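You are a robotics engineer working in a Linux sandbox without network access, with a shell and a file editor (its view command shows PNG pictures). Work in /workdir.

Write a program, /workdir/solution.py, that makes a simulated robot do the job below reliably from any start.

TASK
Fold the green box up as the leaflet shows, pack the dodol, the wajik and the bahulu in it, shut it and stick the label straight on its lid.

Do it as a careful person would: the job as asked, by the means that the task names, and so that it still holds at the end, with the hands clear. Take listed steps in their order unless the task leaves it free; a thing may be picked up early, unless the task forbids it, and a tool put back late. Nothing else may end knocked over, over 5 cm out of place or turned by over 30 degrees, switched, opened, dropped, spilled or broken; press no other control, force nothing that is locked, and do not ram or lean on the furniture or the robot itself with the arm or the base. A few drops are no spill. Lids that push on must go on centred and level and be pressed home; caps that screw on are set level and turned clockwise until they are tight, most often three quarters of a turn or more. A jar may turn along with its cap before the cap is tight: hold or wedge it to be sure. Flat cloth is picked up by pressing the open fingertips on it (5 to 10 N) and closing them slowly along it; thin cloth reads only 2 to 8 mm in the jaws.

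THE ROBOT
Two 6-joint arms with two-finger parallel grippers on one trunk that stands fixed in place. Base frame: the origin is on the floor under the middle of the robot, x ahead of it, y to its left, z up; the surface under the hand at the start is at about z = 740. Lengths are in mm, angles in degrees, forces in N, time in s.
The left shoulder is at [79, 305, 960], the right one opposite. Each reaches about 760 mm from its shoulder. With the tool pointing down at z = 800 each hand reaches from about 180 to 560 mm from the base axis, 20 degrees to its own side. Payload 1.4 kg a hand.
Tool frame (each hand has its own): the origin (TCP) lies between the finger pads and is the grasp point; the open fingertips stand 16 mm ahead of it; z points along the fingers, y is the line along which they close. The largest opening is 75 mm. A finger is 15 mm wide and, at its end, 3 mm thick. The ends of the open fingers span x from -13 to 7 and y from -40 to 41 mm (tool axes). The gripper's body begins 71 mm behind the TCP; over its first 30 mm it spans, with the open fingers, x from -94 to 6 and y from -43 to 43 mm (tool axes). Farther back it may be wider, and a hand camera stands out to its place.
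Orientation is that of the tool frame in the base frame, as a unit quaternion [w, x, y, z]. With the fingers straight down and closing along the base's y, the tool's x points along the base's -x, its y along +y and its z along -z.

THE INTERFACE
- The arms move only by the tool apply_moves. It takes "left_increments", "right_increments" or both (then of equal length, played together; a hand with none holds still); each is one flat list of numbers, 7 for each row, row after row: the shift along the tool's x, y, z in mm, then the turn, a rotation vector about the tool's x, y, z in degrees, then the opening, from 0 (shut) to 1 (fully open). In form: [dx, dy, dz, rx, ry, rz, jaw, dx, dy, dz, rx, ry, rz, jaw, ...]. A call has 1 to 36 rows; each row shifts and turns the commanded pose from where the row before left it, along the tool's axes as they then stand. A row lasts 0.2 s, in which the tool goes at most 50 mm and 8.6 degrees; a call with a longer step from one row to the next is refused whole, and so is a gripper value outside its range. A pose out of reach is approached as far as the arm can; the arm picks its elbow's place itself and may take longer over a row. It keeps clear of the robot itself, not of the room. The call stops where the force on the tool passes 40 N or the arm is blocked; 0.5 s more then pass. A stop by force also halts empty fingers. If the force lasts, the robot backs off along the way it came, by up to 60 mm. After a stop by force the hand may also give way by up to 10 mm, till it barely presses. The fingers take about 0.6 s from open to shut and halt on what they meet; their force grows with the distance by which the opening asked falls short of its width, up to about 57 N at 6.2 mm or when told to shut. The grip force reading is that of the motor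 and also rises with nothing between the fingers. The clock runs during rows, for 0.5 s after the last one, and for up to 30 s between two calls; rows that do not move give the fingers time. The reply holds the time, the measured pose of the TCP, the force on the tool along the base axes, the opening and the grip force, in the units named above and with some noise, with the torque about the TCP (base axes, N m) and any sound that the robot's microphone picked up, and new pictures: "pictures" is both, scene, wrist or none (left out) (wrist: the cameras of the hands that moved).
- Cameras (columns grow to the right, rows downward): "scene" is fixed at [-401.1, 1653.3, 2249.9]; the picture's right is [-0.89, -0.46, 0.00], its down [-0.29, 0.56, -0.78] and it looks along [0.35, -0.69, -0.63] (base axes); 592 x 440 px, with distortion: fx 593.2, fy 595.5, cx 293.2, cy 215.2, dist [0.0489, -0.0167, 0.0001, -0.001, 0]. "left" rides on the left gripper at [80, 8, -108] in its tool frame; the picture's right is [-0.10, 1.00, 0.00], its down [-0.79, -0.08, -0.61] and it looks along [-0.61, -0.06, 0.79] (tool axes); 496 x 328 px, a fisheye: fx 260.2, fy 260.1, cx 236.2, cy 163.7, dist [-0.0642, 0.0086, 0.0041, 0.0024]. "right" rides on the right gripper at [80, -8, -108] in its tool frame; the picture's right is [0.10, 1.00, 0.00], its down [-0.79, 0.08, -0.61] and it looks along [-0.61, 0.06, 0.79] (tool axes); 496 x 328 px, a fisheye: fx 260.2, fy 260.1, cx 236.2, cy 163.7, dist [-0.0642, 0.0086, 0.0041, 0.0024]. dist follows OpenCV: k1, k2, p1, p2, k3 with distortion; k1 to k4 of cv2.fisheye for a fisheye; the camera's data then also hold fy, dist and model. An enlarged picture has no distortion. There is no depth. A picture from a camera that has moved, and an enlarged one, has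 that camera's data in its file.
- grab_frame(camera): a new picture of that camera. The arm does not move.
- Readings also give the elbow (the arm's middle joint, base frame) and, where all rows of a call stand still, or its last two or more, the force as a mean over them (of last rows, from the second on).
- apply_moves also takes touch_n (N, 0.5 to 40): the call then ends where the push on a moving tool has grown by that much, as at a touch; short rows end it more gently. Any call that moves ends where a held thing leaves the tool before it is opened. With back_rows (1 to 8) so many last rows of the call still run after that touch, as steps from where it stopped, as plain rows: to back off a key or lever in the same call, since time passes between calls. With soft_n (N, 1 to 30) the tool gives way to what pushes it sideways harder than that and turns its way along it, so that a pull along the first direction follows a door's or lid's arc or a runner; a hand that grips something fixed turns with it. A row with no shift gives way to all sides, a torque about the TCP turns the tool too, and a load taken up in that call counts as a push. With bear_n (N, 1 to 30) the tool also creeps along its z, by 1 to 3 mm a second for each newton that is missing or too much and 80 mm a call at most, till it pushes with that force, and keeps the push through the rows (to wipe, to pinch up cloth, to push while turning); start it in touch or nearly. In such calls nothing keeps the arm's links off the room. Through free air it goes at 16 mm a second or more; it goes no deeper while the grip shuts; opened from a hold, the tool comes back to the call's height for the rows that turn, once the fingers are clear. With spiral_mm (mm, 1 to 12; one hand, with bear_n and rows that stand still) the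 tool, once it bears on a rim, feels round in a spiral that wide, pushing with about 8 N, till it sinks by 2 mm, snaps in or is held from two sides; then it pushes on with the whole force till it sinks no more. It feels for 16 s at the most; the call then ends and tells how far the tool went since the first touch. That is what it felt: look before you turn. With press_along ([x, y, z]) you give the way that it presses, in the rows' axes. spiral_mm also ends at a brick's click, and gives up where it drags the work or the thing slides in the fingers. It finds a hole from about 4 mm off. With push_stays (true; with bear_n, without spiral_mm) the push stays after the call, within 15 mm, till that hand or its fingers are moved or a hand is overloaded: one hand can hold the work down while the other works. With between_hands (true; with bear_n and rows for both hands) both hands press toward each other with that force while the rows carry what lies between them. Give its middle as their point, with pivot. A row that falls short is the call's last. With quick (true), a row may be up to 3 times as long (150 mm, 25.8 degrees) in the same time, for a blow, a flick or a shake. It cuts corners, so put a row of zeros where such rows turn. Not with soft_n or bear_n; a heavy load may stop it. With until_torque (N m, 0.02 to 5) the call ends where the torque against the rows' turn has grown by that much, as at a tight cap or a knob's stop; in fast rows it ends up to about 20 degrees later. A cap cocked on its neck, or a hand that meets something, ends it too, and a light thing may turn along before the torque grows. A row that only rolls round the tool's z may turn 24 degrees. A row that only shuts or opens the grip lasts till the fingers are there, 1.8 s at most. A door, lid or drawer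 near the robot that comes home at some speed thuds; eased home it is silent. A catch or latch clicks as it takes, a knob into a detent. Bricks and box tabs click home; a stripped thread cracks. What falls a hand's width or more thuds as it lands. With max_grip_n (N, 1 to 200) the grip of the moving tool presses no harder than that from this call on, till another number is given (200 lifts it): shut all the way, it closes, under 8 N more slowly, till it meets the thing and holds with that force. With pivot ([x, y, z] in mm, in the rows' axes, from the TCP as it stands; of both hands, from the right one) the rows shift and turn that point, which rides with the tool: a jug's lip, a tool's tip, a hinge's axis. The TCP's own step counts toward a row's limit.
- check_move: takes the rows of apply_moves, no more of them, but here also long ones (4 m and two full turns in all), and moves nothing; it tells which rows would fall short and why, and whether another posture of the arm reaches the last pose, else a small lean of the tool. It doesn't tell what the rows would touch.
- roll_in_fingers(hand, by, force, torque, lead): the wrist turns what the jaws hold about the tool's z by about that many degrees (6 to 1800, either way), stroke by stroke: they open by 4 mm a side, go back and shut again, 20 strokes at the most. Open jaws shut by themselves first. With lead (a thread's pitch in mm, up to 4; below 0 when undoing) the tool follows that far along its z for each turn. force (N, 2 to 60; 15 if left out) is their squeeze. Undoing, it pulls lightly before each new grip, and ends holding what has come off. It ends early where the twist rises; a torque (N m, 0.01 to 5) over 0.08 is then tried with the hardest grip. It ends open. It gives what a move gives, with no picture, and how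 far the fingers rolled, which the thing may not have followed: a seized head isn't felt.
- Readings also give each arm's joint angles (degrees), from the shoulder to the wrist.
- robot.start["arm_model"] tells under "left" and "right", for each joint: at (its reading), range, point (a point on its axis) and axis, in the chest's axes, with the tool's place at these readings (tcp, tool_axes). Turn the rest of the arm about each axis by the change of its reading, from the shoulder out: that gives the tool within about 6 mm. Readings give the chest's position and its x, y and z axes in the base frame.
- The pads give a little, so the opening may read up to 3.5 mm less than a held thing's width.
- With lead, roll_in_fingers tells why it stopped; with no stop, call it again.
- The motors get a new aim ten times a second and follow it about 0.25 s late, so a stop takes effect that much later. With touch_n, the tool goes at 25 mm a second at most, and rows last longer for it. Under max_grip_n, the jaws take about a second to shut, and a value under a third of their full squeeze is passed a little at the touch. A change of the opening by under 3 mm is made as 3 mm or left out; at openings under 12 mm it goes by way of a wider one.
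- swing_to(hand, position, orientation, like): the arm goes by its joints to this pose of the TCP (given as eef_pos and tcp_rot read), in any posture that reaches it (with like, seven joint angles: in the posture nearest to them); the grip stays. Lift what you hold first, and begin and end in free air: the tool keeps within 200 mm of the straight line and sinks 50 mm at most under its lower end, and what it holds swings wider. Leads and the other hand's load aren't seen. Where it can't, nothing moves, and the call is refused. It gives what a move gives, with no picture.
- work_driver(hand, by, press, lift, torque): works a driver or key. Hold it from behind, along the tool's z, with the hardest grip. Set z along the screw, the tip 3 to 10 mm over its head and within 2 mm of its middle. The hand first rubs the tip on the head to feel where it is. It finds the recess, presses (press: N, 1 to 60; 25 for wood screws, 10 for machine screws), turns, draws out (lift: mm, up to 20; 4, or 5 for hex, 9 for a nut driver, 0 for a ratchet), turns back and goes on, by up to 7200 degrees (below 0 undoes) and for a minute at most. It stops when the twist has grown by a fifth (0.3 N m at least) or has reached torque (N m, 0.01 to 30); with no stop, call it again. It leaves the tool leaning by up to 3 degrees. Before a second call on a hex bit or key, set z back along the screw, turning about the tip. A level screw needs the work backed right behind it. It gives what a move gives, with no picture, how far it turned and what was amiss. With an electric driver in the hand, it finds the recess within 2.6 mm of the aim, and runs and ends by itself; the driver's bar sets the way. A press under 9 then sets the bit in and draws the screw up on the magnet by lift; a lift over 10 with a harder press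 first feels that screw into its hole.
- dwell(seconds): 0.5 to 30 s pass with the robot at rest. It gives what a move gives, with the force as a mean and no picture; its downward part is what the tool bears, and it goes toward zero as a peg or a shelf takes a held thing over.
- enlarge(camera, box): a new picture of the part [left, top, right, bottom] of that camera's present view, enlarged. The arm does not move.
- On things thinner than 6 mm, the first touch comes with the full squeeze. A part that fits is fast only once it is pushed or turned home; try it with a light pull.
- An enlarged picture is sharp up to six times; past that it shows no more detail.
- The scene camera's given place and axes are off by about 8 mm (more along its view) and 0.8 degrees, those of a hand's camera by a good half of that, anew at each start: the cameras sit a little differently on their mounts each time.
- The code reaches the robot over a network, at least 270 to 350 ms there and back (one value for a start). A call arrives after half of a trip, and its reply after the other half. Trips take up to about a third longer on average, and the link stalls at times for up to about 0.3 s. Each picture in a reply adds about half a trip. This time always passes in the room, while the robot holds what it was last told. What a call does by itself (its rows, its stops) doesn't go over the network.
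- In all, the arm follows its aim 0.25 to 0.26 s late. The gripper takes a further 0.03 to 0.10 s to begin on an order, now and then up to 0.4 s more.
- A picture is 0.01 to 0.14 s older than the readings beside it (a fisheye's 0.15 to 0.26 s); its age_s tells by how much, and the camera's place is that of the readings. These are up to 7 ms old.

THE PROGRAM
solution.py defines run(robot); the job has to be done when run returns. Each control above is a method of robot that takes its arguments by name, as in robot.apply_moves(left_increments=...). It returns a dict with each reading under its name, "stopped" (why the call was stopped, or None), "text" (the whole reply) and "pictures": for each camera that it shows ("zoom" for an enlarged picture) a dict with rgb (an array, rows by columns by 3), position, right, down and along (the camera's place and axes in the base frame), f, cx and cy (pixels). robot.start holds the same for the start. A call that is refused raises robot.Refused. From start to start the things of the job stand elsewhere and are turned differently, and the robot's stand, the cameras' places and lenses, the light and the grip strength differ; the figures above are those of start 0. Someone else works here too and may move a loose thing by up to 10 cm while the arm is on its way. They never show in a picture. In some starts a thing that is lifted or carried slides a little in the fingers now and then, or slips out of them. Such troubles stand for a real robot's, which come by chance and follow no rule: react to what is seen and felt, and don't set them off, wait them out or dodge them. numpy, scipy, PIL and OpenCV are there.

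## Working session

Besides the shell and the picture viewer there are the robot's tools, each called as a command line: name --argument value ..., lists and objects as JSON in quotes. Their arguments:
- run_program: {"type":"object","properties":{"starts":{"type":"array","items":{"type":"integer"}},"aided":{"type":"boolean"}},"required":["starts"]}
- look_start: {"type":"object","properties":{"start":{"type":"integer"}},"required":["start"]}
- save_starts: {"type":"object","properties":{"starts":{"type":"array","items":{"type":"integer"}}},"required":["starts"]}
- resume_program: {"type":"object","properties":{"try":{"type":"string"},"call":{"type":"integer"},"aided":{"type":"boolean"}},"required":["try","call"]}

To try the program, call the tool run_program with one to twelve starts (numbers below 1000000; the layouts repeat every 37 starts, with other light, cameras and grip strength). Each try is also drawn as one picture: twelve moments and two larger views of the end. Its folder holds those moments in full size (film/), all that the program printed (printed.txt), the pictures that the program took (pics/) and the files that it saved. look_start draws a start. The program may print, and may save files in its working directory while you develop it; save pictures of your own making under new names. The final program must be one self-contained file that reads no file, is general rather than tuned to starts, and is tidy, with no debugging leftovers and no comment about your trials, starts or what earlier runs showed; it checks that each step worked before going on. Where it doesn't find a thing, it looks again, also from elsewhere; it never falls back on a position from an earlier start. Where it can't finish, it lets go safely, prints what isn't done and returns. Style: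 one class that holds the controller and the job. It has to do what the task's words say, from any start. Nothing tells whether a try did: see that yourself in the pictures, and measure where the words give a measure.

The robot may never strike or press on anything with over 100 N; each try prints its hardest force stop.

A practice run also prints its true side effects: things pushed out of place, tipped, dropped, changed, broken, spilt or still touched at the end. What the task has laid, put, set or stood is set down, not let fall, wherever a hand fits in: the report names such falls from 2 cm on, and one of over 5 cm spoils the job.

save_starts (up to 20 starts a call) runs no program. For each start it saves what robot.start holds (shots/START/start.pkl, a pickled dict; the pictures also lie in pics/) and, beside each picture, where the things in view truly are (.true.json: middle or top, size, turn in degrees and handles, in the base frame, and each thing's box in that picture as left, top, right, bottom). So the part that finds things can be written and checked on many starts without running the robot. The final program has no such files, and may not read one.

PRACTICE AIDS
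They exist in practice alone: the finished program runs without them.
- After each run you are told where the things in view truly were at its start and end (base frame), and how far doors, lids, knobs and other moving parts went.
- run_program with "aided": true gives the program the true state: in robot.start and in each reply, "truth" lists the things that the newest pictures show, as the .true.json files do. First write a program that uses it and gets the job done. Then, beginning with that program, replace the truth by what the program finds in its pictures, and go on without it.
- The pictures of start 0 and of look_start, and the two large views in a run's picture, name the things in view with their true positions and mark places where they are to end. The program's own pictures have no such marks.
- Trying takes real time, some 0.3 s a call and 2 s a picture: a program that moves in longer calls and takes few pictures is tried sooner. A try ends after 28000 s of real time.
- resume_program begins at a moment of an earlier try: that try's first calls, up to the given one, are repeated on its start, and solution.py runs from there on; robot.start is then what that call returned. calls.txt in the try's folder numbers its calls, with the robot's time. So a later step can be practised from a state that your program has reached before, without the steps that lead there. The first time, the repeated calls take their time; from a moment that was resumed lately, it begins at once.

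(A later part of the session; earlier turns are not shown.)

```bash
cd /workdir; cat src/25_things.py
```

```text
    # ---------------------------------------------------------------- seeing the other things

    def footprints(self, view, mask):
        """For each whole blob of a mask, the rectangle (pose, sides) on which it stands if it is as high as a sweet."""
        eye, whole = self.eye(view), cv2.erode(view.free, np.ones((5, 5), np.uint8), borderValue=0)
        for blob in cv2.findContours(mask, cv2.RETR_EXTERNAL, cv2.CHAIN_APPROX_NONE)[0]:
            ways = rays(view.camera, blob[:, 0]) @ eye[:3, :3].T
            if len(blob) < 50 or ways[:, 2].max() > -0.12 or whole[blob[:, 0, 1], blob[:, 0, 0]].mean() < 0.95:
                continue
            area, cut = cv2.intersectConvexConvex(*(
                cv2.convexHull(np.float32(eye[:2, 3] + ways[:, :2] / ways[:, 2:] * (TABLE + z - eye[2, 3]))) for z in (0, SWEET[2])))
            if area > 500:
                middle, sides, yaw = cv2.minAreaRect(cut)
                yield planar(*middle, yaw + 90 * (sides[0] > sides[1])), np.sort(sides)

    def wrappers(self, view):
        """For each sweet, the pixels that have the colour of its wrapper."""
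        red, green, blue = np.moveaxis(view.rgb / self.arms[view.hand].white, -1, 0)
        warm, hue = (red - blue > 0.26 * red + 0.02) & (red > green), (green - blue) / np.maximum(red - blue, 1e-3)
        return {name: warm & (hue > low) & (hue < high) for name, (low, high) in SWEETS.items()}

    def notice(self, view):
        """Notes the sweets that a view shows whole. Returns their poses."""
        found = {}
        for name, mask in self.wrappers(view).items():
            mask = cv2.morphologyEx(np.uint8(mask) * view.free, cv2.MORPH_OPEN, np.ones((2, 2), np.uint8))
            options = []
            for place, sides in self.footprints(view, cv2.morphologyEx(mask, cv2.MORPH_CLOSE, np.ones((7, 7), np.uint8))):
                far = norm(place[:3, 3] - self.eye(view)[:3, 3])
                off = abs(sides - SWEET[:2]).max() / (4.2 + 0.012 * far + 15 * self.in_tray(place))
                if off < 1 and far < 700 and self.table_edge < place[0, 3] < self.table_edge + 620:
                    options.append((off, far, place))
            if options:
                _, far, found[name] = min(options, key=lambda option: option[0])
                old_far, old = self.things.get(name, (999, np.eye(4)))
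                if far < max(old_far, 330) or norm(old[:3, 3] - found[name][:3, 3]) > 0.04 * far:
                    self.note(name, found[name], far)
        return found

    def spot_label(self, view, middle, reach, on_lid=False):
        """The pose of the light label within reach of a point: on the dark lid, or standing out from the dark feeder."""
        red, eye = view.rgb[..., 0] / np.percentile(view.rgb[..., 0], 90), self.eye(view)
        light = np.where(view.free & (on_lid | (view.green < 0.2 * view.light + 3)), red, np.nan)

        def shades(places, points):
            frames = inv(eye) @ planar(*places.T, middle[2])
            return sample(light, project(view.camera, carry(frames, np.c_[points, 0 * points[:, 0]])))

        def share(hits, values):
            return hits.sum(1) / (hits.shape[1] - 0.5 * np.isnan(values).sum(1))

        def match(places):
            paper, ground = shades(places, np.transpose(choices((-21, 0, 21), (-5, 10, 22, 33)))), shades(places, dark)
            around = shades(places, beyond)
            hidden = (carry(inv(planar(*places.T)), eye[:3, 3])[:, :2] - (0, 44)) @ np.sign(np.fix((beyond - (0, 44)) / 70)).T > 50
            around = np.where(hidden | on_lid, np.nan, around)
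            return share(paper > 0.6, paper) * share(ground < 0.55, ground) ** 2 * (1 - (around < 0.45).sum(1) / 6).clip(0)

        dark = np.transpose(choices((-46, -40, 40, 46), (2, 22, 44)))
        dark = np.vstack([dark, -dark] if on_lid else [dark, np.transpose(choices((-44, -15, 15, 44), (52, 70, 86)))])
        beyond = np.array([(x, y) for x in (-76, 76) for y in (5, 30, 58, 85)] + [(x, y) for x in (-44, -14, 14, 44) for y in (-56, 118)])
        places = np.stack(choices(*(np.arange(-reach, reach, 10.0) + v for v in middle[:2]), [0]), -1)
        places = places[(places[:, 0] > self.table_edge + 40) & (norm(places[:, :2] - eye[:2, 3]) < 1.8 * (eye[2, 3] - middle[2]))]
        ring = np.c_[cos(np.arange(0, 360, 30)), sin(np.arange(0, 360, 30))]
        places = places[((shades(places, 20 * ring) > 0.6).sum(1) > 6) & ((shades(places, 56 * ring) < 0.55).sum(1) > 3)]
        if not len(places):
            return None
        places = (places[:, None] + np.outer(np.arange(0, 360, 15), Z)).reshape(-1, 3)
        places = places[np.argsort(-match(places))[:8]]
        rim = np.array([(1, -1), (1, 1), (-1, 1), (-1, -1), (1, -1)]) * LABEL / 2
        points, ways = dotted(rim if on_lid else np.maximum(rim[:4], (-99, -6)), 5)
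        for size in (6, 4, 3, 2, 1, 0.6, 0.4):
            places = np.vstack([places, np.repeat(places, 60, 0) + self.random.normal(0, size, (60 * len(places), 3))])
            inner, outer = (shades(places, points + ways[:, ::-1] * (d, -d)) for d in (-min(size, 1) - 0.6, size + 0.8))
            places = places[np.argsort(-np.nan_to_num(inner - outer).mean(1) - match(places) * min(size / 2, 1))[:8]]
        return planar(*places[0], middle[2]) if match(places[:1])[0] > 0.75 else None

    def seek_label(self):
        """Finds the label on its feeder and looks at it from close by."""
        for attempt in range(20):
            place = self.things.get("label", (0, None))[1]
            if place is not None and attempt % 5 < 4:
                view = self.view_of("right", place, np.r_[LABEL + 30, 0], (190, 260))
            else:
                place = planar(self.table_edge + self.random.uniform(150, 380), self.random.uniform(-480, -200), 0)
                view = self.view_of("right", place, np.array([200, 200, 0]), (340, 430))
            if view and self.note_label(view) < 300 and norm(six(inv(place) @ self.things["label"][1]) * (3, 3, 3, 1, 1, 1)) < 9:
                return
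        raise Snag("the label can't be found")

    def note_label(self, view):
        """Notes the label and its feeder if a view shows them. Returns how far from the camera they are."""
        place = self.spot_label(view, (self.table_edge + 300, -350, TABLE + FEEDER[2]), 330)
        if place is None:
            return 999
        self.note("label", place)
        self.note("feeder", place @ shift(0, 40, -FEEDER[2]))
        return norm(place[:3, 3] - self.eye(view)[:3, 3])

    def in_tray(self, place):
        return self.angles["left outer"] > 60 and (abs(carry(inv(self.box), place[:3, 3])[:2]) < (80, 40)).all()

    def note(self, name, place, far=999):
        """Keeps a thing's pose, and from how far it was seen. A sweet may be in the box; with no pose it is in the hand."""
        for known in (self.things, self.obstacles, self.packed):
            known.pop(name, None)
        if place is None:
            return
        if name in SWEETS and self.in_tray(place):
            self.packed[name] = shift(0, 0, 2 * HALF_CARD) @ inv(self.box) @ place
        else:
            self.things[name] = far, place
            self.obstacles[name] = block(place, {"feeder": FEEDER + 4, "label": np.r_[LABEL, 1]}.get(name, SWEET))

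    def view_of(self, h, place, size, far):
        """Takes a hand's camera to where it sees a block whole, as nearly from above as it can."""
        goals, ways = self.vantages(h, place[:3, 3], far, 1500, 42, 0.38)
        corners = carry(inv(self.box) @ place, np.transpose(choices((-0.6, 0, 0.6), (-0.6, 0, 0.6), (0, 1))) * size)
        eyes = goals @ self.arms[h].mount
        ways += 400 * (1 - unit(eyes[:, :3, 3] - place[:3, 3])[:, 2]) + self.random.uniform(0, 40, len(ways))
        near, poses = np.argsort(ways)[:70], list(self.folded().values())
        unseen = np.array([1 - self.in_sight(h, goals[k], corners, poses).mean() for k in near])
        for k in near[np.argsort(ways[near] + 1500 * unseen)[:4]]:
            with suppress(Snag):
                self.reach(h, goals[k], OPEN)
                return self.shoot(h)
        return None

    def view_inside(self):
        """A view of the inside of the tray. The box's place is taken anew from it."""
        view = self.view_of("left", self.box @ shift(0, 0, 21), np.array([130, 76, 0]), (215, 290))
        if view and self.look("left", view):
            view.found = self.notice(view)
        return view

    def seek(self, name):
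        """Looks at a sweet from close by. If it isn't there, looks in the box and all over the table."""
        spots = [(x, y) for y in (320, 120, 480, -100) for x in (self.table_edge + 130, self.table_edge + 340)]
        for attempt in range(24):
            if name in self.things and attempt % 3 < 2:
                place = self.things[name][1]
                view = self.view_of("left" if place[1, 3] > -60 else "right", place, SWEET, (210, 290))
            elif self.angles["left outer"] > 60 and attempt % 6 in (0, 2):
                view = self.view_inside()
            else:
                spots.append(spots.pop(0))
                view = self.view_of("left", planar(*spots[-1], 0), np.array([200, 200, 0]), (340, 430))
            if view and name in view.found and norm(self.eye(view)[:3, 3] - view.found[name][:3, 3]) < 380:
                return self.note(name, view.found[name], 300)
        raise Snag(f"the {name} can't be found")

    def find_table_edge(self, views):
        """The x of the table's near edge: where most views show the plain top ending, on the way to the robot."""
        floor = carry(self.box, np.c_[self.panels["floor"].outline, np.zeros(4)])
        xs, votes = np.arange(min(floor[:, 0].min(), 330) + 50, 90, -2), 0
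        for view in views:
            eye = self.eye(view)
            past_plate = (xs + np.outer((PLATE[0][2] - TABLE, PLATE[1][2] - TABLE), eye[0, 3] - xs) / (eye[2, 3] - TABLE)).min(0)
            local = carry(inv(eye), np.stack(np.meshgrid(xs, np.arange(-400.0, 400, 8), [TABLE]), -1)[:, :, 0])
            pixels = project(view.camera, local).astype(np.float32)
            rgb, free = (cv2.remap(image, pixels[..., 0], pixels[..., 1], cv2.INTER_LINEAR)
                         for image in (view.rgb / self.arms[view.hand].white, view.free))
            free = (free > 0) & (unit(local)[..., 2] > 0.55) & (past_plate > PLATE[1][0] + 18)
            steps = norm(cv2.blur(rgb[:, 3:] - rgb[:, :-3], (1, 3)))
            plain = (free & (rgb.min(-1) > np.maximum(0.8 * rgb.max(-1), 0.4)))[:, :-3] & (steps < 0.07)
            run = np.lib.stride_tricks.sliding_window_view(plain[:, :-4], 10, 1).all(-1)
            coloured = rgb.min(-1) < 0.65 * rgb.max(-1) - 0.03
            votes = votes + (run & (steps[:, 12:-1] > 0.12) & (free & ~coloured)[:, 16:]).sum(0)
        votes = np.convolve(votes, np.ones(5), "same")
        return xs[13 + votes.argmax()] if votes.max() > 40 else xs[0] - 50
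```

```bash
cd /workdir; ls runs 2>/dev/null | tail -3; cat tl.sh sq.sh; ls -d */ | tr '\n' ' '; R=$(ls -d */040_start10 040_start10 2>/dev/null | head -1); echo $R; ls $R | head -30; grep -n "held thing left" $R/calls.txt | head -5; head -c 1500 $R/calls.txt
```

```text
040_start26
040_start4
040_start6
#!/bin/bash
# tl.sh run 'from-regex' n [width] : compact tail of a log
awk "/$2/{f=1} f" runs/$1/out.txt | grep -v '^steps' | sed -E 's/ +/ /g; s/ (lbe|lfe|rbe|rfe|low|row|liw|riw|lwt|rwt|fw|bw)=(8[5-9]|9[0-9]|10[0-9]|7[6-9]|8[0-4])\.[0-9]//g; s/ (lfe|lbe|rfe|rbe|li|ri|lt|rt)=[0-9]+\([0-9]+\)~[0-9.]+//g; s/ [0-9.]+s$//; s/\[ /[/g' | cut -c1-${4:-200} | head -$3
#!/bin/bash
./sm.sh runs/$1/out.txt | sed -E 's/ !STOPPED[^!|]*held thing[^!|]*/ ~/g; s/ (lfe|lbe|rfe|rbe)=(8[0-9]|9[0-9])\((8[0-9]|9[0-9])\)//g; s/ [lr]t=-?[0-9]\(-?[0-9]\)//g; s/no step can be done with the box where it is/NOSTEP/g; s/\.//g; s/\[ /[/g; s/ \]/]/g' | cut -c1-${2:-170}
ex/ pics/ runs/ shots/ sim/ src/ src_027/ src_040/ src_old026/ src_pre_e2/ start0/ v/ runs/040_start10
calls.txt
ck0_call40.pkl
ck10_call127.pkl
ck11_call137.pkl
ck12_call143.pkl
ck13_call154.pkl
ck14_call162.pkl
ck15_call174.pkl
ck16_call186.pkl
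ck17_call197.pkl
ck18_call204.pkl
ck19_call214.pkl
ck1_call40.pkl
ck20_call221.pkl
ck21_call235.pkl
ck22_call248.pkl
ck23_call260.pkl
ck24_call270.pkl
ck25_call286.pkl
ck26_call428.pkl
ck27_call468.pkl
ck28_call477.pkl
ck29_call494.pkl
ck2_call50.pkl
ck30_call503.pkl
ck31_call518.pkl
ck32_call550.pkl
ck33_call550.pkl
ck34_call576.pkl
ck35_call576.pkl
1 4.1 s apply_moves
2 7.3 s apply_moves
3 7.6 s grab_frame
4 10.0 s apply_moves
5 10.3 s grab_frame
6 17.1 s apply_moves
7 17.5 s grab_frame
8 20.9 s apply_moves
9 21.2 s grab_frame
10 24.4 s apply_moves
11 24.7 s grab_frame
12 30.1 s apply_moves
13 30.4 s grab_frame
14 36.8 s apply_moves
15 37.1 s grab_frame
16 43.1 s apply_moves
17 43.5 s grab_frame
18 48.9 s apply_moves
19 49.2 s grab_frame
20 54.6 s apply_moves
21 57.8 s apply_moves
22 58.1 s grab_frame
23 60.5 s apply_moves
24 60.8 s grab_frame
25 67.1 s apply_moves
26 67.4 s grab_frame
27 69.6 s apply_moves
28 69.9 s grab_frame
29 73.9 s apply_moves
30 74.3 s grab_frame
31 78.2 s apply_moves
32 78.6 s grab_frame
33 84.6 s apply_moves
34 84.9 s grab_frame
35 87.2 s apply_moves
36 87.5 s grab_frame
37 94.3 s apply_moves
38 94.7 s grab_frame
39 97.9 s apply_moves
40 98.2 s grab_frame
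41 101.7 s apply_moves
42 102.0 s grab_frame
43 104.6 s apply_moves
44 105.7 s apply_moves
45 106.7 s apply_moves
46 109.7 s apply_moves
47 117.9 s apply_moves
48 126.8 s dwell
49 129.8 s apply_moves
50 130.2 s grab_frame
51 133.8 s apply_moves
52 138.9 s apply_moves
53 139.3 s grab_frame
54 141.8 s apply_moves
55 143.0 s apply_moves
56 144.0 s apply_moves
57 146.9 s apply_moves
58 155.9 s apply_moves
59 164.7 s dwell
60 167.7 s apply_moves
61 168.1 s grab_frame
62 171.1 s apply_moves
63 171.4 s grab_frame
64 174.0 s apply_moves
65 175.0 s apply_moves
66 176.1 s apply_moves
67 178.9 s apply_moves
68 187.5 s apply_moves
69 196.3 s dwell
70 199.
```

```bash
cd /workdir; cat ex/dev.py; sed -n '/def read_arm/,/def solve/p' src/10_arm.py | head -40
```

```text
import os, pickle, re, time, traceback
np.set_printoptions(precision=1, suppress=True, linewidth=220)
START = int(re.findall(r'start(\d+)', os.getcwd() + 'start0')[0])
OUT = open('out.txt', 'w', buffering=1)
def short(k): return ''.join(w[0] for w in k.split()) if ' ' in k else k
def say(*a): __import__('builtins').print(*a, file=OUT)
class Spy:
    def __init__(s, robot):
        s.r, s.start, s.n, s.truth, s.Refused = robot, robot.start, 0, {}, robot.Refused
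        s.note(robot.start)
    def note(s, r):
        s.fresh = {t['name']: t for t in r.get('truth', [])}; s.truth.update(s.fresh); vars(s).setdefault('lately', set()).update(s.fresh)
        for k, v in r.items():
            if ('sound' in k or 'heard' in k or 'micro' in k): say('   SOUND', k, v)
            if 'out of reach' in k: say('   STOPPED', k, v)
        for l in r.get('text', '').split('\n'):
            if re.search('click|thud|sound|hear|microph|crack', l): say('   TEXT', l[:200]); s.clicks = vars(s).get('clicks', 0) + ('click' in l)
        if r.get('stopped'): say('   STOPPED', r['stopped'])
        return r
    def __getattr__(s, k):
        f = getattr(s.r, k)
        def g(**kw): s.n += 1; return s.note(f(**kw))
        return g
class Dev(Packer):
    def __init__(s, robot):
        s.views = []; super().__init__(Spy(robot))
    def now(s, n): return s.robot.truth.get('green box ' + {'front': 'front wall', 'back': 'back wall', 'tuck': 'tuck flap'}.get(n, n.replace('inner', 'inner wall').replace('outer', 'outer wall').replace('top', 'wall top').replace('wing', 'lid wing')), {}).get('now', 0.0)
    def cheat(s):
        for n in list(s.panels)[1:]: s.angles[n] = s.now(n)
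    def state(s, tag, *hs):
        o = f"[{s.robot.n}] {tag} t={s.reply['t']}"
        B = s.box
        for h in hs:
            M = s.where(h); o += f" | {h[0]} tip{carry(inv(B), M[:3, 3])} err{(M[:3, 3] - s.arms[h].goal[:3, 3]) @ B[:3, :3]} F{s.reply[h + '_wrist_force'] @ B[:3, :3]} w{s.width(h)} g{s.reply.get(h + '_gripper_force', 0):.0f}"
        tr = s.robot.fresh.values()
        say(o, *[f"B{t['centre'][0]:.0f},{t['centre'][1]:.0f},{t['centre'][2]:.0f},{t['yaw']:.0f},{t['tilt']}" for t in tr if t['name'] == 'green box'],
            *[''.join(w[0] for w in t['name'].split()[2:]) + '=%.1f' % t['now'] for t in sorted(tr, key=lambda t: t['name']) if 'now' in t and abs(t['now']) > .5])
    def look(s, h, view=None, guesses=({},)):
        view = view or s.shoot(h); t = time.time(); n = len(s.box_places)
        a0, u0, b0 = dict(s.angles), dict(s.unsure), s.box_places[-1:]; f = super().look(h, view, guesses)
        s.views.append(dict(h=h, n=s.robot.n, reply={k: v for k, v in s.reply.items() if k not in ('pictures', 'text')}, camera=view.camera, q=view.q, truth=dict(s.robot.truth), angles=a0, unsure=u0, guesses=guesses, learnt={k: s.arms[k].learnt for k in HANDS}, box=b0, balls=view.balls, fit=f and dict(eye=f.eye, normal=f.normal, pull=f.pull), place=len(s.box_places) - 1))
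        say(f"  look {h} [{s.robot.n}]", 'NONE' if f is None else f"hits {f.hits} {f.share:.2f} misfit {s.looks[-1].misfit:.0f} place {s.box_places[-1]} {'NEW' * (len(s.box_places) > n)} " + ' '.join(f'{short(k)}={v:.0f}({s.now(k):.0f})~{f.doubt[k]:.1f}' for k, v in f.angles.items() if abs(v - s.now(k)) > 3 or k in guesses[0]), f'{time.time() - t:.1f}s')
        return f
    def dump(s):
        pickle.dump(dict(views=s.views, start={k: v for k, v in s.robot.start.items()}, learnt={h: s.arms[h].learnt for h in HANDS}), open('log.pkl', 'wb'))
def run(robot):
    p = Dev(robot)
    try: experiment(p)
    except Exception: say(traceback.format_exc())
    p.dump()
def _begin(s, job):
    g = job.step.goals[job.index, 0]
    say(f"=== {job.step.title} by {job.hand} t={s.reply['t']} cost {job.cost:.0f} along {g[:3, 2] * 10} box {s.box_places[-1]}", 'to %s' % np.r_[job.way[-1, :2, 3], heading(job.way[-1])] if hasattr(job, 'way') else ''); Packer.begin(s, job)
def _play(s, job, phase, scale=1.0, **o):
    Packer.play(s, job, phase, scale, **o); s.state(f'{phase} x{scale:.2f}', job.hand, *([job.holder.hand] if job.holder else []))
Dev.begin, Dev.play = _begin, _play
def _recover(s, e): say('SNAG', e); Packer.recover(s, e)
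Dev.recover = _recover
def print(*a): pass
    def read_arm(self, h):
        model = self.robot.start["arm_model"][h]
        used = [0, 1, 3, 4, 5, 6]
        chest = np.array(self.robot.start["chest position"]).round(-1)
        a = SimpleNamespace(at=np.array(model["at"])[used], range=np.array(model["range"])[used],
                            points=np.array(model["point"])[used] + chest,
                            axes=unit(np.array(model["axis"])[used]))
        a.tool = pose(Rotation.from_matrix(np.transpose(model["tool_axes"])).as_matrix(),
                      model["tcp"] + chest) @ shift(0, 0, TIP)
        a.cross = np.cross(np.eye(3), a.axes[:, None])
        a.wrist = a.points[5] + a.axes[5] * dot(a.points[4] - a.points[5], a.axes[5])
        a.ahead = np.cross(a.axes[1], Z) * np.sign(dot(np.cross(a.axes[1], Z), a.points[1] - a.points[0]))
        a.mount = inv(self.read_pose(h)) @ camera_pose(self.robot.start["pictures"][h])
        a.learnt, a.mean, a.weight = ARM_MEAN.copy(), ARM_MEAN.copy(), np.diag(ARM_SPREAD ** -2.0)
        a.jaw, a.load, a.white = self.reply[h + "_grip_width"], 0, None
        a.told, a.adrift = self.read_pose(h), False
        return a

    def read_pose(self, h):
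        w, x, y, z = self.reply[h + "_tcp_rot"]
        return pose(Rotation.from_quat([x, y, z, w]).as_matrix(), self.reply[h + "_eef_pos"]) @ shift(0, 0, TIP)

    @staticmethod
    def chain(a, q):
        """Fingertip poses, joint points and joint axes for rows of joint angles."""
        turn, place = np.broadcast_to(np.eye(3), q.shape[:-1] + (3, 3)), np.zeros(3)
        s, c = sin(q - a.at)[..., None, None], cos(q - a.at)[..., None, None]
        points, axes = [], []
        for i, k in enumerate(a.cross):
            axes.append(turn @ a.axes[i])
            points.append(turn @ a.points[i] + place)
            turn = turn @ (np.eye(3) + s[..., i, :, :] * k + (1 - c[..., i, :, :]) * (k @ k))
            place = points[-1] - turn @ a.points[i]
        return pose(turn, place) @ a.tool, np.stack(points, -2), np.stack(axes, -2)

    def solve(self, a, goal):
```

```bash
cd /workdir; awk '/=== roll/{n++} n==1' runs/040_start10/out.txt | grep -v '^steps' | sed -E 's/ +/ /g; s/ \| [lr] tip[^|]*g[0-9]+( B.*)?$//; s/\[ /[/g; s/STOPPED (stopped )?/!/' | cut -c1-150 | sed -n 1,48p
```

```text
=== roll left by left t=938.9 cost -72 along [3. 6.9 -6.5] box [395. 98.3 -126.7] 
 ANCHOR left False [0.1 0.1 -0.1 0.6 -0.2 0.3] 3.5
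 look left [289] hits 151 0.89 misfit 2 place [394.8 97.8 -126.4] front=78(84)~1.3 rfe=81(84)~2.3 0.1s
 ANCHOR right False [-0.2 0.2 -0. 0.5 0.1 0.1] 1.7999999999999545
[293] over t=955.3 | l tip[-84. 30.6 58.2] err[-0.5 -1.2 -3.8] F[-1. -1. 2.4] w61.9 g0
[295] down t=959.5 | l tip[-85.7 31.4 29.5] err[-6.9 -0.4 1.1] F[0.9 0.3 4.1] w41.3 g1
[297] squeeze t=963.2 | l tip[-94.3 32.1 27.9] err[0.3 4.8 7.7] F[-0.2 -4.3 6.4] w12.9 g40
[299] f-3 t=967.0 | l tip[-95.4 33.9 23.9] err[-0.8 6.6 8.7] F[0.2 -2.7 11.1] w8.4 g54
[300] f-6 t=968.9 | l tip[-92.1 33.5 23. ] err[2.5 6.3 7.8] F[0. -1.9 7.7] w16.8 g13
[301] f-27 t=970.5 | l tip[-89. 33.2 15.8] err[5.6 5.9 0.6] F[-1.3 -3.3 22. ] w17.1 g16
[302] wait10 t=981.4
 !in row 1 (left hand): the held thing left the tool; the commanded pose is now the measured one
 !in row 4 (left hand): the arm was blocked (hand on something outside); the commanded pose is now the measured one
[305] f-27 t=986.5 | l tip[-92.1 36. 14.5] err[2.5 8.7 -0.7] F[-1.1 3.4 17.4] w14.3 g1
[306] wait6 t=993.3
 !in row 1 (left hand): the arm was blocked (hand on something outside); the commanded pose is now the measured one
 !in row 4 (left hand): the arm was blocked (hand on something outside); the commanded pose is now the measured one
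[309] wait6 t=1003.8
[310] f-13 t=1007.7 | l tip[-97.8 35. 16.7] err[-3.2 7.7 1.6] F[-2.9 6.2 6.3] w9.4 g3
 !in row 3 (left hand): the arm was blocked (hand on something outside); the commanded pose is now the measured one
[312] wait6 t=1016.5
 !in row 5 (left hand): the arm was blocked (hand on something outside); the commanded pose is now the measured one
 !in row 4 (left hand): the arm was blocked (hand on something outside); the commanded pose is now the measured one
[315] wait5 t=1026.9
 !in row 5 (left hand): the arm was blocked (hand on something outside); the commanded pose is now the measured one
 !in row 4 (left hand): the arm was blocked (hand on something outside); the commanded pose is now the measured one
[318] wait3 t=1035.3
[319] f-6 t=1037.2 | l tip[-98.5 32.7 17.3] err[-4. 5.4 2.1] F[-1.5 4.6 5.5] w14.7 g2
 !in row 3 (left hand): the arm was blocked; the commanded pose is now the measured one
[321] wait3 t=1042.9
[322] f-9 t=1046.6 | l tip[-98.7 32.2 16.4] err[-4.1 5. 1.3] F[-1.8 5.1 3.2] w9.4 g5
 !in row 3 (left hand): the arm was blocked (hand on something outside); the commanded pose is now the measured one
[324] wait6 t=1055.4
 !in row 5 (left hand): the arm was blocked (hand on something outside); the commanded pose is now the measured one
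 !in row 4 (left hand): the arm was blocked (hand on something outside); the commanded pose is now the measured one
[327] wait5 t=1065.8
 !in row 5 (left hand): the arm was blocked (hand on something outside); the commanded pose is now the measured one
[329] f-27 t=1069.8 | l tip[-98. 34.7 15. ] err[-3.4 7.4 -0.1] F[-2.8 1.6 15.1] w9.4 g4
[330] wait3 t=1073.7
[331] f-6 t=1075.5 | l tip[-99.5 34.1 17.1] err[-4.9 6.8 2. ] F[-0.7 3. 3.6] w14.7 g1
[332] f-27 t=1077.0 | l tip[-96.1 33.5 14.2] err[-1.5 6.2 -1. ] F[-1.4 3.4 16.5] w14.7 g2
[333] wait3 t=1080.8
[334] f-16 t=1084.7 | l tip[-99.2 32.7 14.9] err[-4.6 5.5 -0.2] F[-1.4 2.7 8.5] w9.8 g2
[335] f-27 t=1086.2 | l tip[-97.8 31. 12.7] err[-3.2 3.7 -2.5] F[-1.5 2.7 15.7] w9.8 g2
[336] wait6 t=1093.1
 !in row 1 (left hand): the arm was blocked (hand on something outside); the commanded pose is now the measured one
 !in row 4 (left hand): the arm was blocked (hand on something outside); the commanded pose is now the measured one
[339] wait5 t=1102.7
```

```bash
cd /workdir; awk '/=== roll/{n++} n==1' runs/040_start12/out.txt | grep -v '^steps' | sed -E 's/ +/ /g; s/\[ /[/g; s/STOPPED (stopped )?/!/; s/; the commanded.*//; s/ (lbe|lfe|rbe|rfe|fw|bw|l|tf|riw|rwt|row|llw|rlw)=[-0-9.]+//g; s/ B[0-9].*,[0-9.]+( |$)/ /' | sed -E 's/ \| l tip[^|]*g[0-9]+//' | cut -c1-150 | sed -n 1,30p; ls runs/040_start12/z*.png | tr '\n' ' ' | sed 's#runs/040_start12/##g'
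```

```text
=== roll left by right t=808.4 cost -69 along [3. 6.9 -6.5] box [455.5 -2.2 32.7] 
 look right [235] hits 110 0.89 misfit 1 place [456. -1.9 32.7] 0.6s
[238] over t=828.3 | r tip[-83.5 28.6 60.1] err[-0.5 -3.4 -1.5] F[-1. -0.5 0.8] w62.2 g0 liw=87.1 low=89.8 lwt=8.4
[240] down t=832.6 | r tip[-82.4 29.8 33.4] err[-4.1 -2.3 5.4] F[0. -0.1 3.2] w41.6 g2 liw=123.3 low=90.0 lwt=16.3
[242] squeeze t=835.9 | r tip[-87.9 28.1 34.4] err[6.3 0.6 14.6] F[-1.1 0.5 6.3] w25.8 g45 liw=117.6 low=89.8 lwt=35.2
[244] f-3 t=840.1 | r tip[-92.9 30.4 28.6] err[1.3 2.8 13.9] F[-1.1 -4.4 16.4] w15.8 g49 liw=123.2 low=90.4 lwt=45.0
[245] f-3 t=843.5 | r tip[-96.6 30.3 25.3] err[-2.5 2.8 10.5] F[-2.1 -1.5 11.7] w8.4 g55 liw=125.1 low=90.5 lwt=53.7
[246] f-6 t=846.1 | r tip[-92.9 30. 23.7] err[1.3 2.4 8.9] F[-1. -1.5 10.8] w16.8 g27 liw=118.8 low=90.0 lwt=49.8
[247] f-27 t=848.2 | r tip[-97.3 29.6 19.5] err[-3.2 2.1 4.7] F[-0.7 -8.7 27.5] w16.2 g22 liw=117.8 low=90.0 lwt=51.7
 !(right hand): the force on the tool passed its limit at 40 N (the readings are from after the stop)
[248] wait10 t=857.1 | r tip[-92. 32.6 26.8] err[2.2 5.1 12. ] F[3.1 -0.3 -0.1] w17.4 g41 liw=120.6 low=90.1 lwt=47.8
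 !in row 1 (right hand): the held thing left the tool
 !in row 3 (right hand): the force on the tool passed its limit at 42 N (the readings are from after the stop)
 !in row 5 (right hand): the force on the tool passed its limit at 40 N (the readings are from after the stop)
[252] wait6 t=869.4 | r tip[-91.8 35.7 24.2] err[0.9 -1.5 -1.6] F[0.7 -1.1 3.5] w16.2 g20 liw=122.2 low=90.3 lwt=47.0
 !in row 5 (right hand): the force on the tool passed its limit at 40 N (the readings are from after the stop)
[254] f-27 t=874.7 | r tip[-90.3 33.8 19.2] err[3.9 6.3 4.4] F[-0.8 -6.5 26.1] w19.6 g55 liw=119.2 low=89.9 lwt=46.0
[255] wait6 t=881.6 | r tip[-88.6 34.7 19.4] err[5.6 7.1 4.7] F[-6.1 -6.5 29.6] w24.5 g54 liw=118.3 low=89.9 lwt=41.5
[256] f-13 t=885.5 | r tip[-88. 35.9 22.2] err[6.2 8.3 7.4] F[-1.9 -2.4 18.7] w17.4 g38 liw=124.0 low=90.4 lwt=43.9
[257] f-6 t=888.0 | r tip[-88.9 36.1 21.4] err[5.3 8.6 6.6] F[-0.3 -1. 10. ] w16.2 g18 liw=122.1 low=90.4 lwt=47.5
[258] f-27 t=890.0 | r tip[-91.4 35. 17.4] err[2.8 7.5 2.6] F[0.5 -7.5 26.4] w19.7 g55 liw=120.0 low=90.0 lwt=45.5
[259] wait3 t=893.9 | r tip[-89.2 35.5 17.7] err[5. 8. 3.] F[-0.9 -7. 27.5] w24.4 g55 liw=118.3 low=89.9 lwt=41.8
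[260] f-9 t=897.8 | r tip[-91.1 36.6 20.5] err[3.1 9.1 5.8] F[0.2 -0.8 11.6] w11.6 g24 liw=124.0 low=90.5 lwt=51.1
[261] f-6 t=900.2 | r tip[-89.5 36.1 20.5] err[4.7 8.6 5.7] F[0.6 1.3 9.5] w16.0 g15 liw=121.8 low=90.3 lwt=48.4
[262] f-27 t=902.2 | r tip[-91.4 35.6 16.2] err[2.8 8.1 1.5] F[-4.3 -7.2 30.7] w19.6 g55 liw=120.2 low=90.0 lwt=45.7
[263] wait3 t=906.1 | r tip[-89.3 35.9 17.1] err[4.9 8.4 2.3] F[-6. -6.7 32.1] w23.9 g55 liw=118.5 low=89.8 lwt=42.4
[264] f-16 t=909.8 | r tip[-87.4 36.2 21.8] err[6.8 8.6 7. ] F[1.7 -1.7 15.9] w19.6 g49 liw=120.1 low=90.1 lwt=45.5
[265] f-6 t=911.7 | r tip[-88.5 35.7 21. ] err[5.7 8.2 6.2] F[0.9 1.7 5.5] w17.2 g28 liw=120.0 low=90.1 lwt=48.6
 !in row 3 (right hand): the force on the tool passed its limit at 40 N (the readings are from after the stop)
[267] wait3 t=917.6 | r tip[-87.9 38.6 22.2] err[0. -0.6 -0.3] F[0.9 -1. 3.4] w16.1 g21 liw=122.2 low=90.3 lwt=47.4
z0220.png z0224.png z0239.png z0241.png z0243.png z0303.png z0315.png z0318.png z0320.png z0378.png z0388.png z0390.png z0392.png z0450.png 
```

```bash
cd /workdir; cat > an24.py <<'E'
import re,sys,glob
for f in sorted(sum([glob.glob(f'runs/{a}/out.txt') for a in sys.argv[1:]],[])):
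    cur=None
    for l in open(f):
        m=re.match(r'=== (.*) by (\w+) t=([\d.]+)',l)
        if m:
            if cur: print(cur)
            cur = f"{f.split('/')[1][4:]:8}{m[1]} by {m[2]:5} " if m[1].startswith('roll') else None; h=m[2][0]; n=0
            if cur: cur += re.search(r'along (\[.*?\])',l)[1].replace(' ','',1)+' '
            continue
        if cur:
            m=re.match(r'\[\d+\] (\S+) t=.*?\| '+h+r' tip\[(.*?)\] err\[(.*?)\] F\[(.*?)\] w([\d.]+) g(\d+)',l)
            if m and m[1] in('squeeze','wait10') and n<2:
                e=[round(float(v)) for v in m[3].split()]; F=[round(float(v)) for v in m[4].split()]; n+=1
                cur+=f"{m[1][:2]} e{e} F{F} w{float(m[5]):.0f} g{m[6]} | ".replace(', ',',')
            if l.startswith('TABS'): cur+=' '.join(l.split()[3:5])
    if cur: print(cur)
E
python3 an24.py '040_*' '03[0-9]_*' | cut -c1-170 | grep -v "\] $"
```

```text
start13 roll left by left  [3.   6.9 -6.5] sq e[6,-1,-1] F[2,4,1] w23 g46 | 
start13 roll left by left  [3.   6.9 -6.5] sq e[3,31,40] F[1,2,6] w20 g56 | 
start13 roll left by left  [3.   6.9 -6.5] sq e[16,33,51] F[1,0,7] w0 g43 | 
start13 roll left by left  [3.   6.9 -6.5] sq e[2,8,8] F[2,4,2] w8 g55 | wa e[2,-1,-4] F[3,-3,25] w14 g0 | clicks 2
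start13 roll right by right [-3.  6.9 -6.5] sq e[2,2,0] F[-1,3,0] w8 g52 | wa e[3,-2,-5] F[0,-6,27] w14 g0 | clicks 2
start1  roll right by right [-3.  6.9 -6.5] sq e[-3,6,12] F[3,-2,6] w20 g53 | wa e[1,6,0] F[-2,-5,27] w15 g3 | clicks 2
start10 roll left by left  [3.   6.9 -6.5] sq e[0,5,8] F[0,-4,6] w13 g40 | wa e[4,6,0] F[2,-2,23] w14 g1 | clicks 0
start10 roll left by left  [3.8  6.9 -6.1] sq e[-1,-3,-2] F[0,1,5] w8 g54 | wa e[4,-2,-7] F[1,-2,25] w14 g1 | clicks 2
start10 roll right by right [-3.  6.9 -6.5] sq e[4,4,-1] F[0,0,0] w8 g54 | wa e[6,3,-4] F[0,-4,28] w14 g1 | clicks 2
start12 roll left by right [3.   6.9 -6.5] sq e[6,1,15] F[-1,0,6] w26 g45 | wa e[2,5,12] F[3,0,0] w17 g41 | clicks 0
start12 roll left by right [3.8  6.9 -6.1] sq e[7,3,10] F[1,2,4] w22 g46 | wa e[0,5,8] F[-4,-9,31] w17 g26 | clicks 0
start12 roll left by right [3.8  6.9 -6.1] sq e[4,2,11] F[0,0,6] w21 g37 | wa e[0,0,0] F[0,-2,3] w17 g28 | clicks 0
start16 roll left by left  [3.   6.9 -6.5] sq e[-3,6,7] F[0,2,0] w9 g50 | wa e[-3,6,1] F[1,-5,25] w14 g1 | clicks 2
start16 roll left by left  [3.8  6.9 -6.1] sq e[-5,-6,-7] F[3,5,1] w8 g58 | wa e[-5,-7,-8] F[0,-5,29] w14 g0 | clicks 0
start17 roll left by left  [1.9  6.9 -6.9] sq e[2,7,13] F[-2,-1,7] w16 g38 | wa e[1,6,-2] F[5,-4,24] w14 g0 | clicks 2
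start17 roll right by right [-3.  6.9 -6.5] sq e[4,3,2] F[-1,1,1] w8 g55 | wa e[6,2,-6] F[-1,-6,27] w14 g0 | clicks 2
start18 roll left by left  [2.6  7.9 -5.6] sq e[4,12,22] F[-4,-1,8] w20 g45 | 
start18 roll left by left  [3.8  6.9 -6.1] sq e[3,6,6] F[2,2,-1] w10 g36 | wa e[2,4,-1] F[2,-5,27] w14 g1 | clicks 2
start18 roll left by left  [3.3  7.9 -5.2] sq e[0,-6,-6] F[2,4,-3] w9 g53 | wa e[-1,-8,-7] F[-1,-4,27] w15 g0 | clicks 0
start25 roll left by right [1.9  6.9 -6.9] sq e[7,4,14] F[2,-2,8] w18 g48 | wa e[2,10,0] F[3,-4,24] w15 g9 | clicks 2
start25 roll right by left  [-1.9 6.9 -6.9] sq e[5,2,1] F[0,1,1] w8 g50 | wa e[11,4,-5] F[2,-3,29] w14 g0 | clicks 2
start26 roll left by left  [3.   6.9 -6.5] sq e[3,5,11] F[0,-2,7] w21 g46 | wa e[0,9,2] F[-1,-2,24] w13 g2 | clicks 2
start26 roll right by right [-3.  6.9 -6.5] sq e[2,4,0] F[-3,2,-1] w8 g51 | wa e[3,2,-4] F[0,-4,26] w14 g0 | clicks 2
start4  roll left by left  [3.   6.9 -6.5] sq e[4,10,14] F[-1,1,4] w21 g41 | wa e[-2,8,3] F[1,-1,21] w14 g1 | clicks 2
start4  roll right by right [-3.  6.9 -6.5] sq e[5,1,0] F[-2,3,0] w8 g48 | wa e[5,-2,-6] F[0,-5,27] w14 g0 | clicks 2
start6  roll left by left  [1.9  6.9 -6.9] sq e[6,10,22] F[-5,-7,14] w19 g45 | wa e[2,8,0] F[6,-2,21] w14 g0 | clicks 2
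start6  roll right by right [-1.9 6.9 -6.9] sq e[2,4,1] F[-1,3,1] w8 g51 | wa e[2,-1,-4] F[0,-4,26] w14 g0 | clicks 2
```

```bash
cd /workdir; for s in 12 25 4 10; do echo S$s; awk '/=== roll/{n++} n==1' runs/040_start$s/out.txt | grep -E '^\[' | sed -E 's/ +/ /g; s/\[ /[/g; s/ t=[0-9.]+//; s/ (tf|riw|rwt|row|llw|rlw|rbe|rfe|low)=[-0-9.]+//g; s/ \| . tip.*g[0-9]+//' | cut -c1-150 | sed -n 1,$([ $s = 12 ] && echo 13 || echo 8)p; done; python3 mont.py v/a.png 3 1 runs/040_start12/z0239.png runs/040_start12/z0241.png runs/040_start12/z0243.png
```

```text
S12
[238] over B456,-11,741,31,0 lbe=89.5 lfe=89.5 liw=87.1 lwt=8.4
[240] down B456,-11,741,31,0 lbe=89.5 lfe=89.5 liw=123.3 lwt=16.3
[242] squeeze B456,-11,741,31,0 lbe=89.4 lfe=89.5 liw=117.6 lwt=35.2
[244] f-3 B456,-11,741,31,0 lbe=89.9 lfe=90.0 liw=123.2 lwt=45.0
[245] f-3 B456,-11,741,31,0 lbe=89.9 lfe=89.9 liw=125.1 lwt=53.7
[246] f-6 B456,-11,741,31,0 lbe=89.5 lfe=89.5 liw=118.8 lwt=49.8
[247] f-27 B456,-11,741,31,0 lbe=89.5 lfe=89.5 liw=117.8 lwt=51.7
[248] wait10 B455,-10,742,31,0 lbe=89.5 lfe=89.6 liw=120.6 lwt=47.8
[252] wait6 B456,-7,741,31,0 lbe=89.8 lfe=89.9 liw=122.2 lwt=47.0
[254] f-27 B458,-5,741,31,0 lbe=89.4 lfe=89.5 liw=119.2 lwt=46.0
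[255] wait6 B458,-5,741,31,0 lbe=89.4 lfe=89.5 liw=118.3 lwt=41.5
[256] f-13 B458,-5,741,31,0 lbe=89.8 lfe=90.0 liw=124.0 lwt=43.9
[257] f-6 B458,-5,741,31,0 lbe=89.8 lfe=89.9 liw=122.1 lwt=47.5
S25
[282] over B374,68,741,53,0 lbe=89.5 lfe=89.5 liw=83.0 lwt=9.8
[284] down B375,68,741,53,0 lbe=89.7 lfe=89.7 liw=124.3 lwt=18.2
[286] squeeze B374,68,741,53,0 lbe=89.9 lfe=90.2 liw=124.5 lwt=37.8
[288] f-3 B374,68,741,53,0 lbe=89.5 lfe=89.5 liw=119.6 lwt=42.6
[289] f-3 B374,68,741,53,0 lbe=90.0 lfe=90.0 liw=124.1 lwt=50.9
[290] f-3 B374,68,741,53,0 lbe=90.0 lfe=90.0 liw=124.2 lwt=52.7
[291] f-3 B374,68,741,53,0 lbe=90.0 lfe=89.9 liw=123.9 lwt=54.9
[292] f-6 B374,68,741,53,0 lbe=89.9 lfe=89.9 liw=122.7 lwt=47.8
S4
[246] over B370,-35,741,-94,0 lbe=87.8 lfe=88.1 liw=94.1 lwt=7.4
[249] down B375,-36,741,-95,0 lbe=89.9 lfe=89.9 liw=127.1 lwt=14.4
[251] squeeze B375,-36,741,-95,0 lbe=89.6 lfe=89.7 liw=122.6 lwt=35.8
[253] f-3 B375,-36,741,-95,0 lbe=89.8 lfe=89.9 liw=123.5 lwt=42.3
[254] f-3 B375,-36,741,-95,0 lbe=89.8 lfe=89.9 liw=123.6 lwt=44.7
[255] f-3 B375,-36,741,-95,0 lbe=90.0 lfe=90.0 liw=124.4 lwt=51.6
[256] f-3 B375,-36,741,-95,0 lbe=90.0 lfe=90.0 liw=123.6 lwt=54.9
[257] f-6 B375,-36,741,-95,0 lbe=89.9 lfe=89.8 liw=122.4 lwt=48.3
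S10
[293] over B403,93,741,-128,0 lbe=88.1 lfe=88.0 liw=93.0 lwt=7.4
[295] down B403,93,741,-128,0 lbe=90.0 lfe=89.9 liw=126.9 lwt=18.7
[297] squeeze B403,93,741,-128,0 lbe=89.9 lfe=89.9 liw=124.2 lwt=47.7
[299] f-3 B404,93,741,-128,0 lbe=89.9 lfe=89.9 liw=124.3 lwt=54.5
[300] f-6 B404,93,741,-128,0 lbe=89.8 lfe=89.8 liw=122.8 lwt=45.7
[301] f-27 B404,93,741,-128,0 lbe=89.7 lfe=89.7 liw=122.4 lwt=46.4
[302] wait10 B404,93,741,-128,0 lbe=89.6 lfe=89.6 liw=117.8 lwt=55.6
[305] f-27 B407,92,741,-128,0 lbe=89.8 lfe=89.8 liw=115.4 lwt=58.9
```

View /workdir/v/a.png

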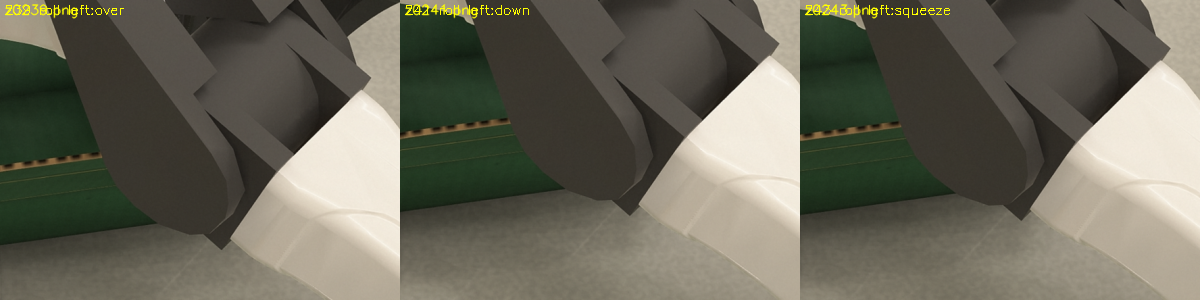

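```bash
cd /workdir; awk '/=== roll/{n++} n==1' runs/040_start12/out.txt | grep -E '^\[' | sed -E 's/ +/ /g; s/\[ /[/g; s/ t=[0-9.]+//; s/ \| r tip[^|]*\|//' | cut -c1-230 | sed -n '1p;3p;7p;11p'; python3 - <<'E'
import pickle,re
for s in (12,25,4,10,26,6,16,17,18):
    L=open(f'runs/040_start{s}/out.txt').read()
    d=pickle.load(open(f'runs/040_start{s}/log.pkl','rb'))
    ns=[int(m) for m in re.findall(r'=== roll.*\n(?:.*ANCHOR.*\n)*  look \w+ \[(\d+)\]',L)][:3]
    o=[]
    for n in ns:
        v=next((v for v in d['views'] if v['n']==n),None)
        if v: o.append((n,[round(v['truth'].get('green box '+k,{}).get('now',-99)) for k in('front wall','back wall','lid')]))
    print(s,o)
E
awk '/=== roll right/{n++} n==1' runs/040_start4/out.txt | grep -E '^\[' | sed -E 's/ +/ /g; s/\[ /[/g; s/ t=[0-9.]+//; s/ (tf|liw|lwt|row|llw|rlw|lbe|lfe|low)=[-0-9.]+//g; s/ \| l tip.*g[0-9]+//' | cut -c1-190 | sed -n 1,8p
```

```text
[238] over l tip[145.2 0.2 1.6] err[-5.5 -2.1 -0.8] F[-0.6 -1.5 19. ] w0.0 g38 B456,-11,741,31,0 lbe=89.5 lfe=89.5 liw=87.1 low=89.8 lwt=8.4 rbe=80.6 rfe=75.7 riw=24.2
[242] squeeze l tip[145.3 0. 1.7] err[-5.4 -2.2 -0.7] F[-0.5 -0.3 18.6] w0.0 g38 B456,-11,741,31,0 lbe=89.4 lfe=89.5 liw=117.6 low=89.8 lwt=35.2 rbe=80.6 rfe=75.7 riw=24.2
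[247] f-27 l tip[145.2 0.1 1.6] err[-5.5 -2.2 -0.7] F[0. 0.8 17.3] w0.0 g38 B456,-11,741,31,0 lbe=89.5 lfe=89.5 liw=117.8 low=90.0 lwt=51.7 rbe=80.6 rfe=75.6 riw=24.2
[255] wait6 | r tip[-88.6 34.7 19.4] err[5.6 7.1 4.7] F[-6.1 -6.5 29.6] w24.5 g54 B458,-5,741,31,0 lbe=89.4 lfe=89.5 liw=118.3 low=89.9 lwt=41.5 rbe=80.6 rfe=75.6 riw=23.9 rwt=0.9
12 [(235, [84, 69, -16]), (311, [84, 69, -16]), (383, [84, 68, -16])]
25 [(279, [84, 72, 0]), (344, [90, 88, 0])]
4 [(243, [79, 72, 0]), (312, [87, 88, 0])]
10 [(289, [84, 79, 0]), (430, [80, 81, 0]), (521, [87, 87, 0])]
26 [(285, [73, 75, -1]), (435, [89, 88, 0])]
6 [(232, [77, 75, 0]), (343, [87, 88, 0])]
16 [(429, [80, 78, 0]), (436, [78, 78, 0]), (495, [91, 88, 0])]
17 [(294, [78, 75, -1]), (379, [90, 88, 0])]
18 [(239, [77, 70, 0]), (260, [78, 75, 0]), (331, [87, 87, 0])]
[315] over | r tip[84.8 29. 60. ] err[1.7 -2.3 -3.3] F[0.5 -1. 2.5] w61.8 g0 B404,-37,741,-95,0 rbe=89.5 rfe=89.5 riw=86.9 rwt=8.3
[317] down | r tip[90.6 28.5 25.6] err[12.2 -2.8 -4. ] F[-0.7 -0.3 2.1] w41.1 g0 B404,-37,741,-95,0 rbe=90.0 rfe=90.0 riw=139.8 rwt=12.1
[319] squeeze | r tip[99. 27.9 21.2] err[4.9 1.1 -0.2] F[-1.6 3.2 -0.3] w8.3 g48 B403,-38,742,-96,0 rbe=89.9 rfe=89.9 riw=122.6 rwt=56.9
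[321] f-6 | r tip[96.5 25.9 16.4] err[2.3 -0.9 0. ] F[0.2 -0.1 11.1] w14.6 g2 B403,-38,741,-96,0 rbe=90.0 rfe=90.0 riw=122.6 rwt=50.9
[322] f-27 | r tip[99.1 24.7 10.8] err[5. -2.1 -5.6] F[-3.8 -5.7 27.1] w14.1 g0 B403,-38,741,-96,0 rbe=89.5 rfe=89.5 riw=107.0 rwt=68.2
[323] wait10 | r tip[98.9 25. 10.7] err[4.7 -1.8 -5.8] F[-0.5 -5. 27.4] w14.2 g0 B403,-38,741,-96,0 rbe=89.5 rfe=89.5 riw=104.5 rwt=70.6
[324] f-37 | r tip[100.4 23.1 8.9] err[6.2 -3.7 -7.5] F[-2.9 -7.8 36.6] w14.2 g0 B403,-38,741,-96,0 rbe=89.5 rfe=89.5 riw=104.4 rwt=70.7
[325] f-27 | r tip[100.1 24.3 9.9] err[5.9 -2.5 -6.6] F[-1.4 -7.2 30.4] w14.4 g1 B403,-38,741,-96,0 rbe=89.5 rfe=89.5 riw=104.4 rwt=70.7
```

```bash
cd /workdir; ./sq.sh 040_start12 150 | sed -n '/lift the/,/roll/p' | head -14; awk '/=== push back by/{n++} n>=1' runs/040_start12/out.txt | grep -vE '^steps|ANCHOR' | sed -E 's/ +/ /g; s/\[ /[/g; s/ t=[0-9.]+//; s/ (tf|liw|lwt|row|llw|rlw|lbe|lfe|low|riw|rwt|rbe|rfe)=[-0-9.]+( |$)/ /g' | cut -c1-220 | head -9; python3 - <<'E'
import pickle,re
for s in (1,4,6,10,11,12,16,17,18,20,25,26):
    L=open(f'runs/040_start{s}/out.txt').read()
    d=pickle.load(open(f'runs/040_start{s}/log.pkl','rb'))
    o=[]
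    for m in re.finditer(r'=== (push back|lift the lid) by.*?(?====|\Z)',L,re.S):
        ns=re.findall(r'look \w+ \[(\d+)\]',m[0])
        v=next((v for v in d['views'] if ns and v['n']==int(ns[-1])),None)
        if v: o.append((m[1][:4],*[round(v['truth'].get('green box '+k,{}).get('now',-99)) for k in('back wall','lid')]))
    print(s,o)
E
```

```text
351 lift the lid l [455 18 -2] ~| back=53(53) li=27(24)
392 push back l [457 21 -3] c136 NONE NONE NONE | back=83(82)
499 slide by front r [445 -22 14] to [449 -37 78] c154 | front=84(84) back=82(74)
531 push left back ear r [441 -31 79] c163 | lbe=71(73)
580 push left front ear r [442 -31 79] c174 | lfe=71(74)
634 push right back ear l [440 -29 79] c185 | rbe=34(81)
686 push right front ear l [442 -30 79] c200 | rfe=76(76)
726 fold left inner from 56 to 112 r [444 -28 80] c208 | li=50(52)
749 raise left r [442 -28 79] c218 | lo=50(50) li=51(41)
785 slide by front r [442 -30 79] to [454 -2 31] c230 | front=84(84) li=50(41)
808 roll left r [455 -2 32] c238 !STOPPED stopped (right hand): the force on the tool passed its limit a ~!STOPPED stopped in row 3 (right hand): the 
=== push back by left cost -58 along [-3.1 -3.1 -9. ] box [457.8 21.2 -3. ] 
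 look left [133] hits 71 0.96 misfit 1 place [457.4 21.4 -2.8] li=27(24)~2.5 0.1s
[136] over | l tip[-81.3 15.2 36.1] err[-2. 0.2 5.9] F[-2.3 5.2 8.7] w0.0 g42 | r tip[-154.6 -6. 4.7] err[-0.2 -6. 2.9] F[-1.4 -1.6 22.8] w0.0 g42 B459,10,741,-4,0 bw=137.5 fw=83.4 lfe=-1.0 lwt=1.3 l=-12.2 
[140] leave | l tip[-81. 255.9 92.9] err[-0.7 -1.4 -1.7] F[-0.2 -0. -0.9] w0.0 g42 | r tip[-154.3 -6. 4.7] err[0.1 -6. 2.9] F[-0.9 -0.4 21.8] w0.0 g43 B459,10,741,-4,0 bw=82.4 fw=83.4 lfe=-1.0 lwt=1.3 l=-12.3 
 look left [144] NONE 8.8s
 look left [146] NONE 21.9s
 look right [149] NONE 5.1s
 look left [151] hits 216 0.88 misfit 3 place [445.2 -22.8 14.9] NEW back=83(82)~1.0 1.1s
=== slide by front by right cost -33 along [0. 0. -10.] box [445.2 -22.8 14.9] to [449.9 -37.8 78.9]
1 [('lift', 0, 1), ('push', 84, 1)]
4 [('lift', 52, 1), ('push', 83, 1)]
6 [('lift', 56, 1), ('push', 85, 1)]
10 [('lift', 52, 6), ('push', 86, 1)]
11 []
12 [('lift', 53, 1), ('push', 82, -12)]
16 [('lift', 52, 1), ('push', 87, 1)]
17 [('lift', 40, 1), ('push', 86, 0)]
18 [('lift', 54, 1), ('push', 84, 1)]
20 [('lift', 56, 1), ('push', 77, -19), ('push', 81, -1), ('push', 72, 74), ('push', 72, 74), ('push', 92, 56)]
25 [('lift', 52, 6), ('push', 83, 1)]
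26 [('lift', 50, 0), ('push', 88, 1)]
```

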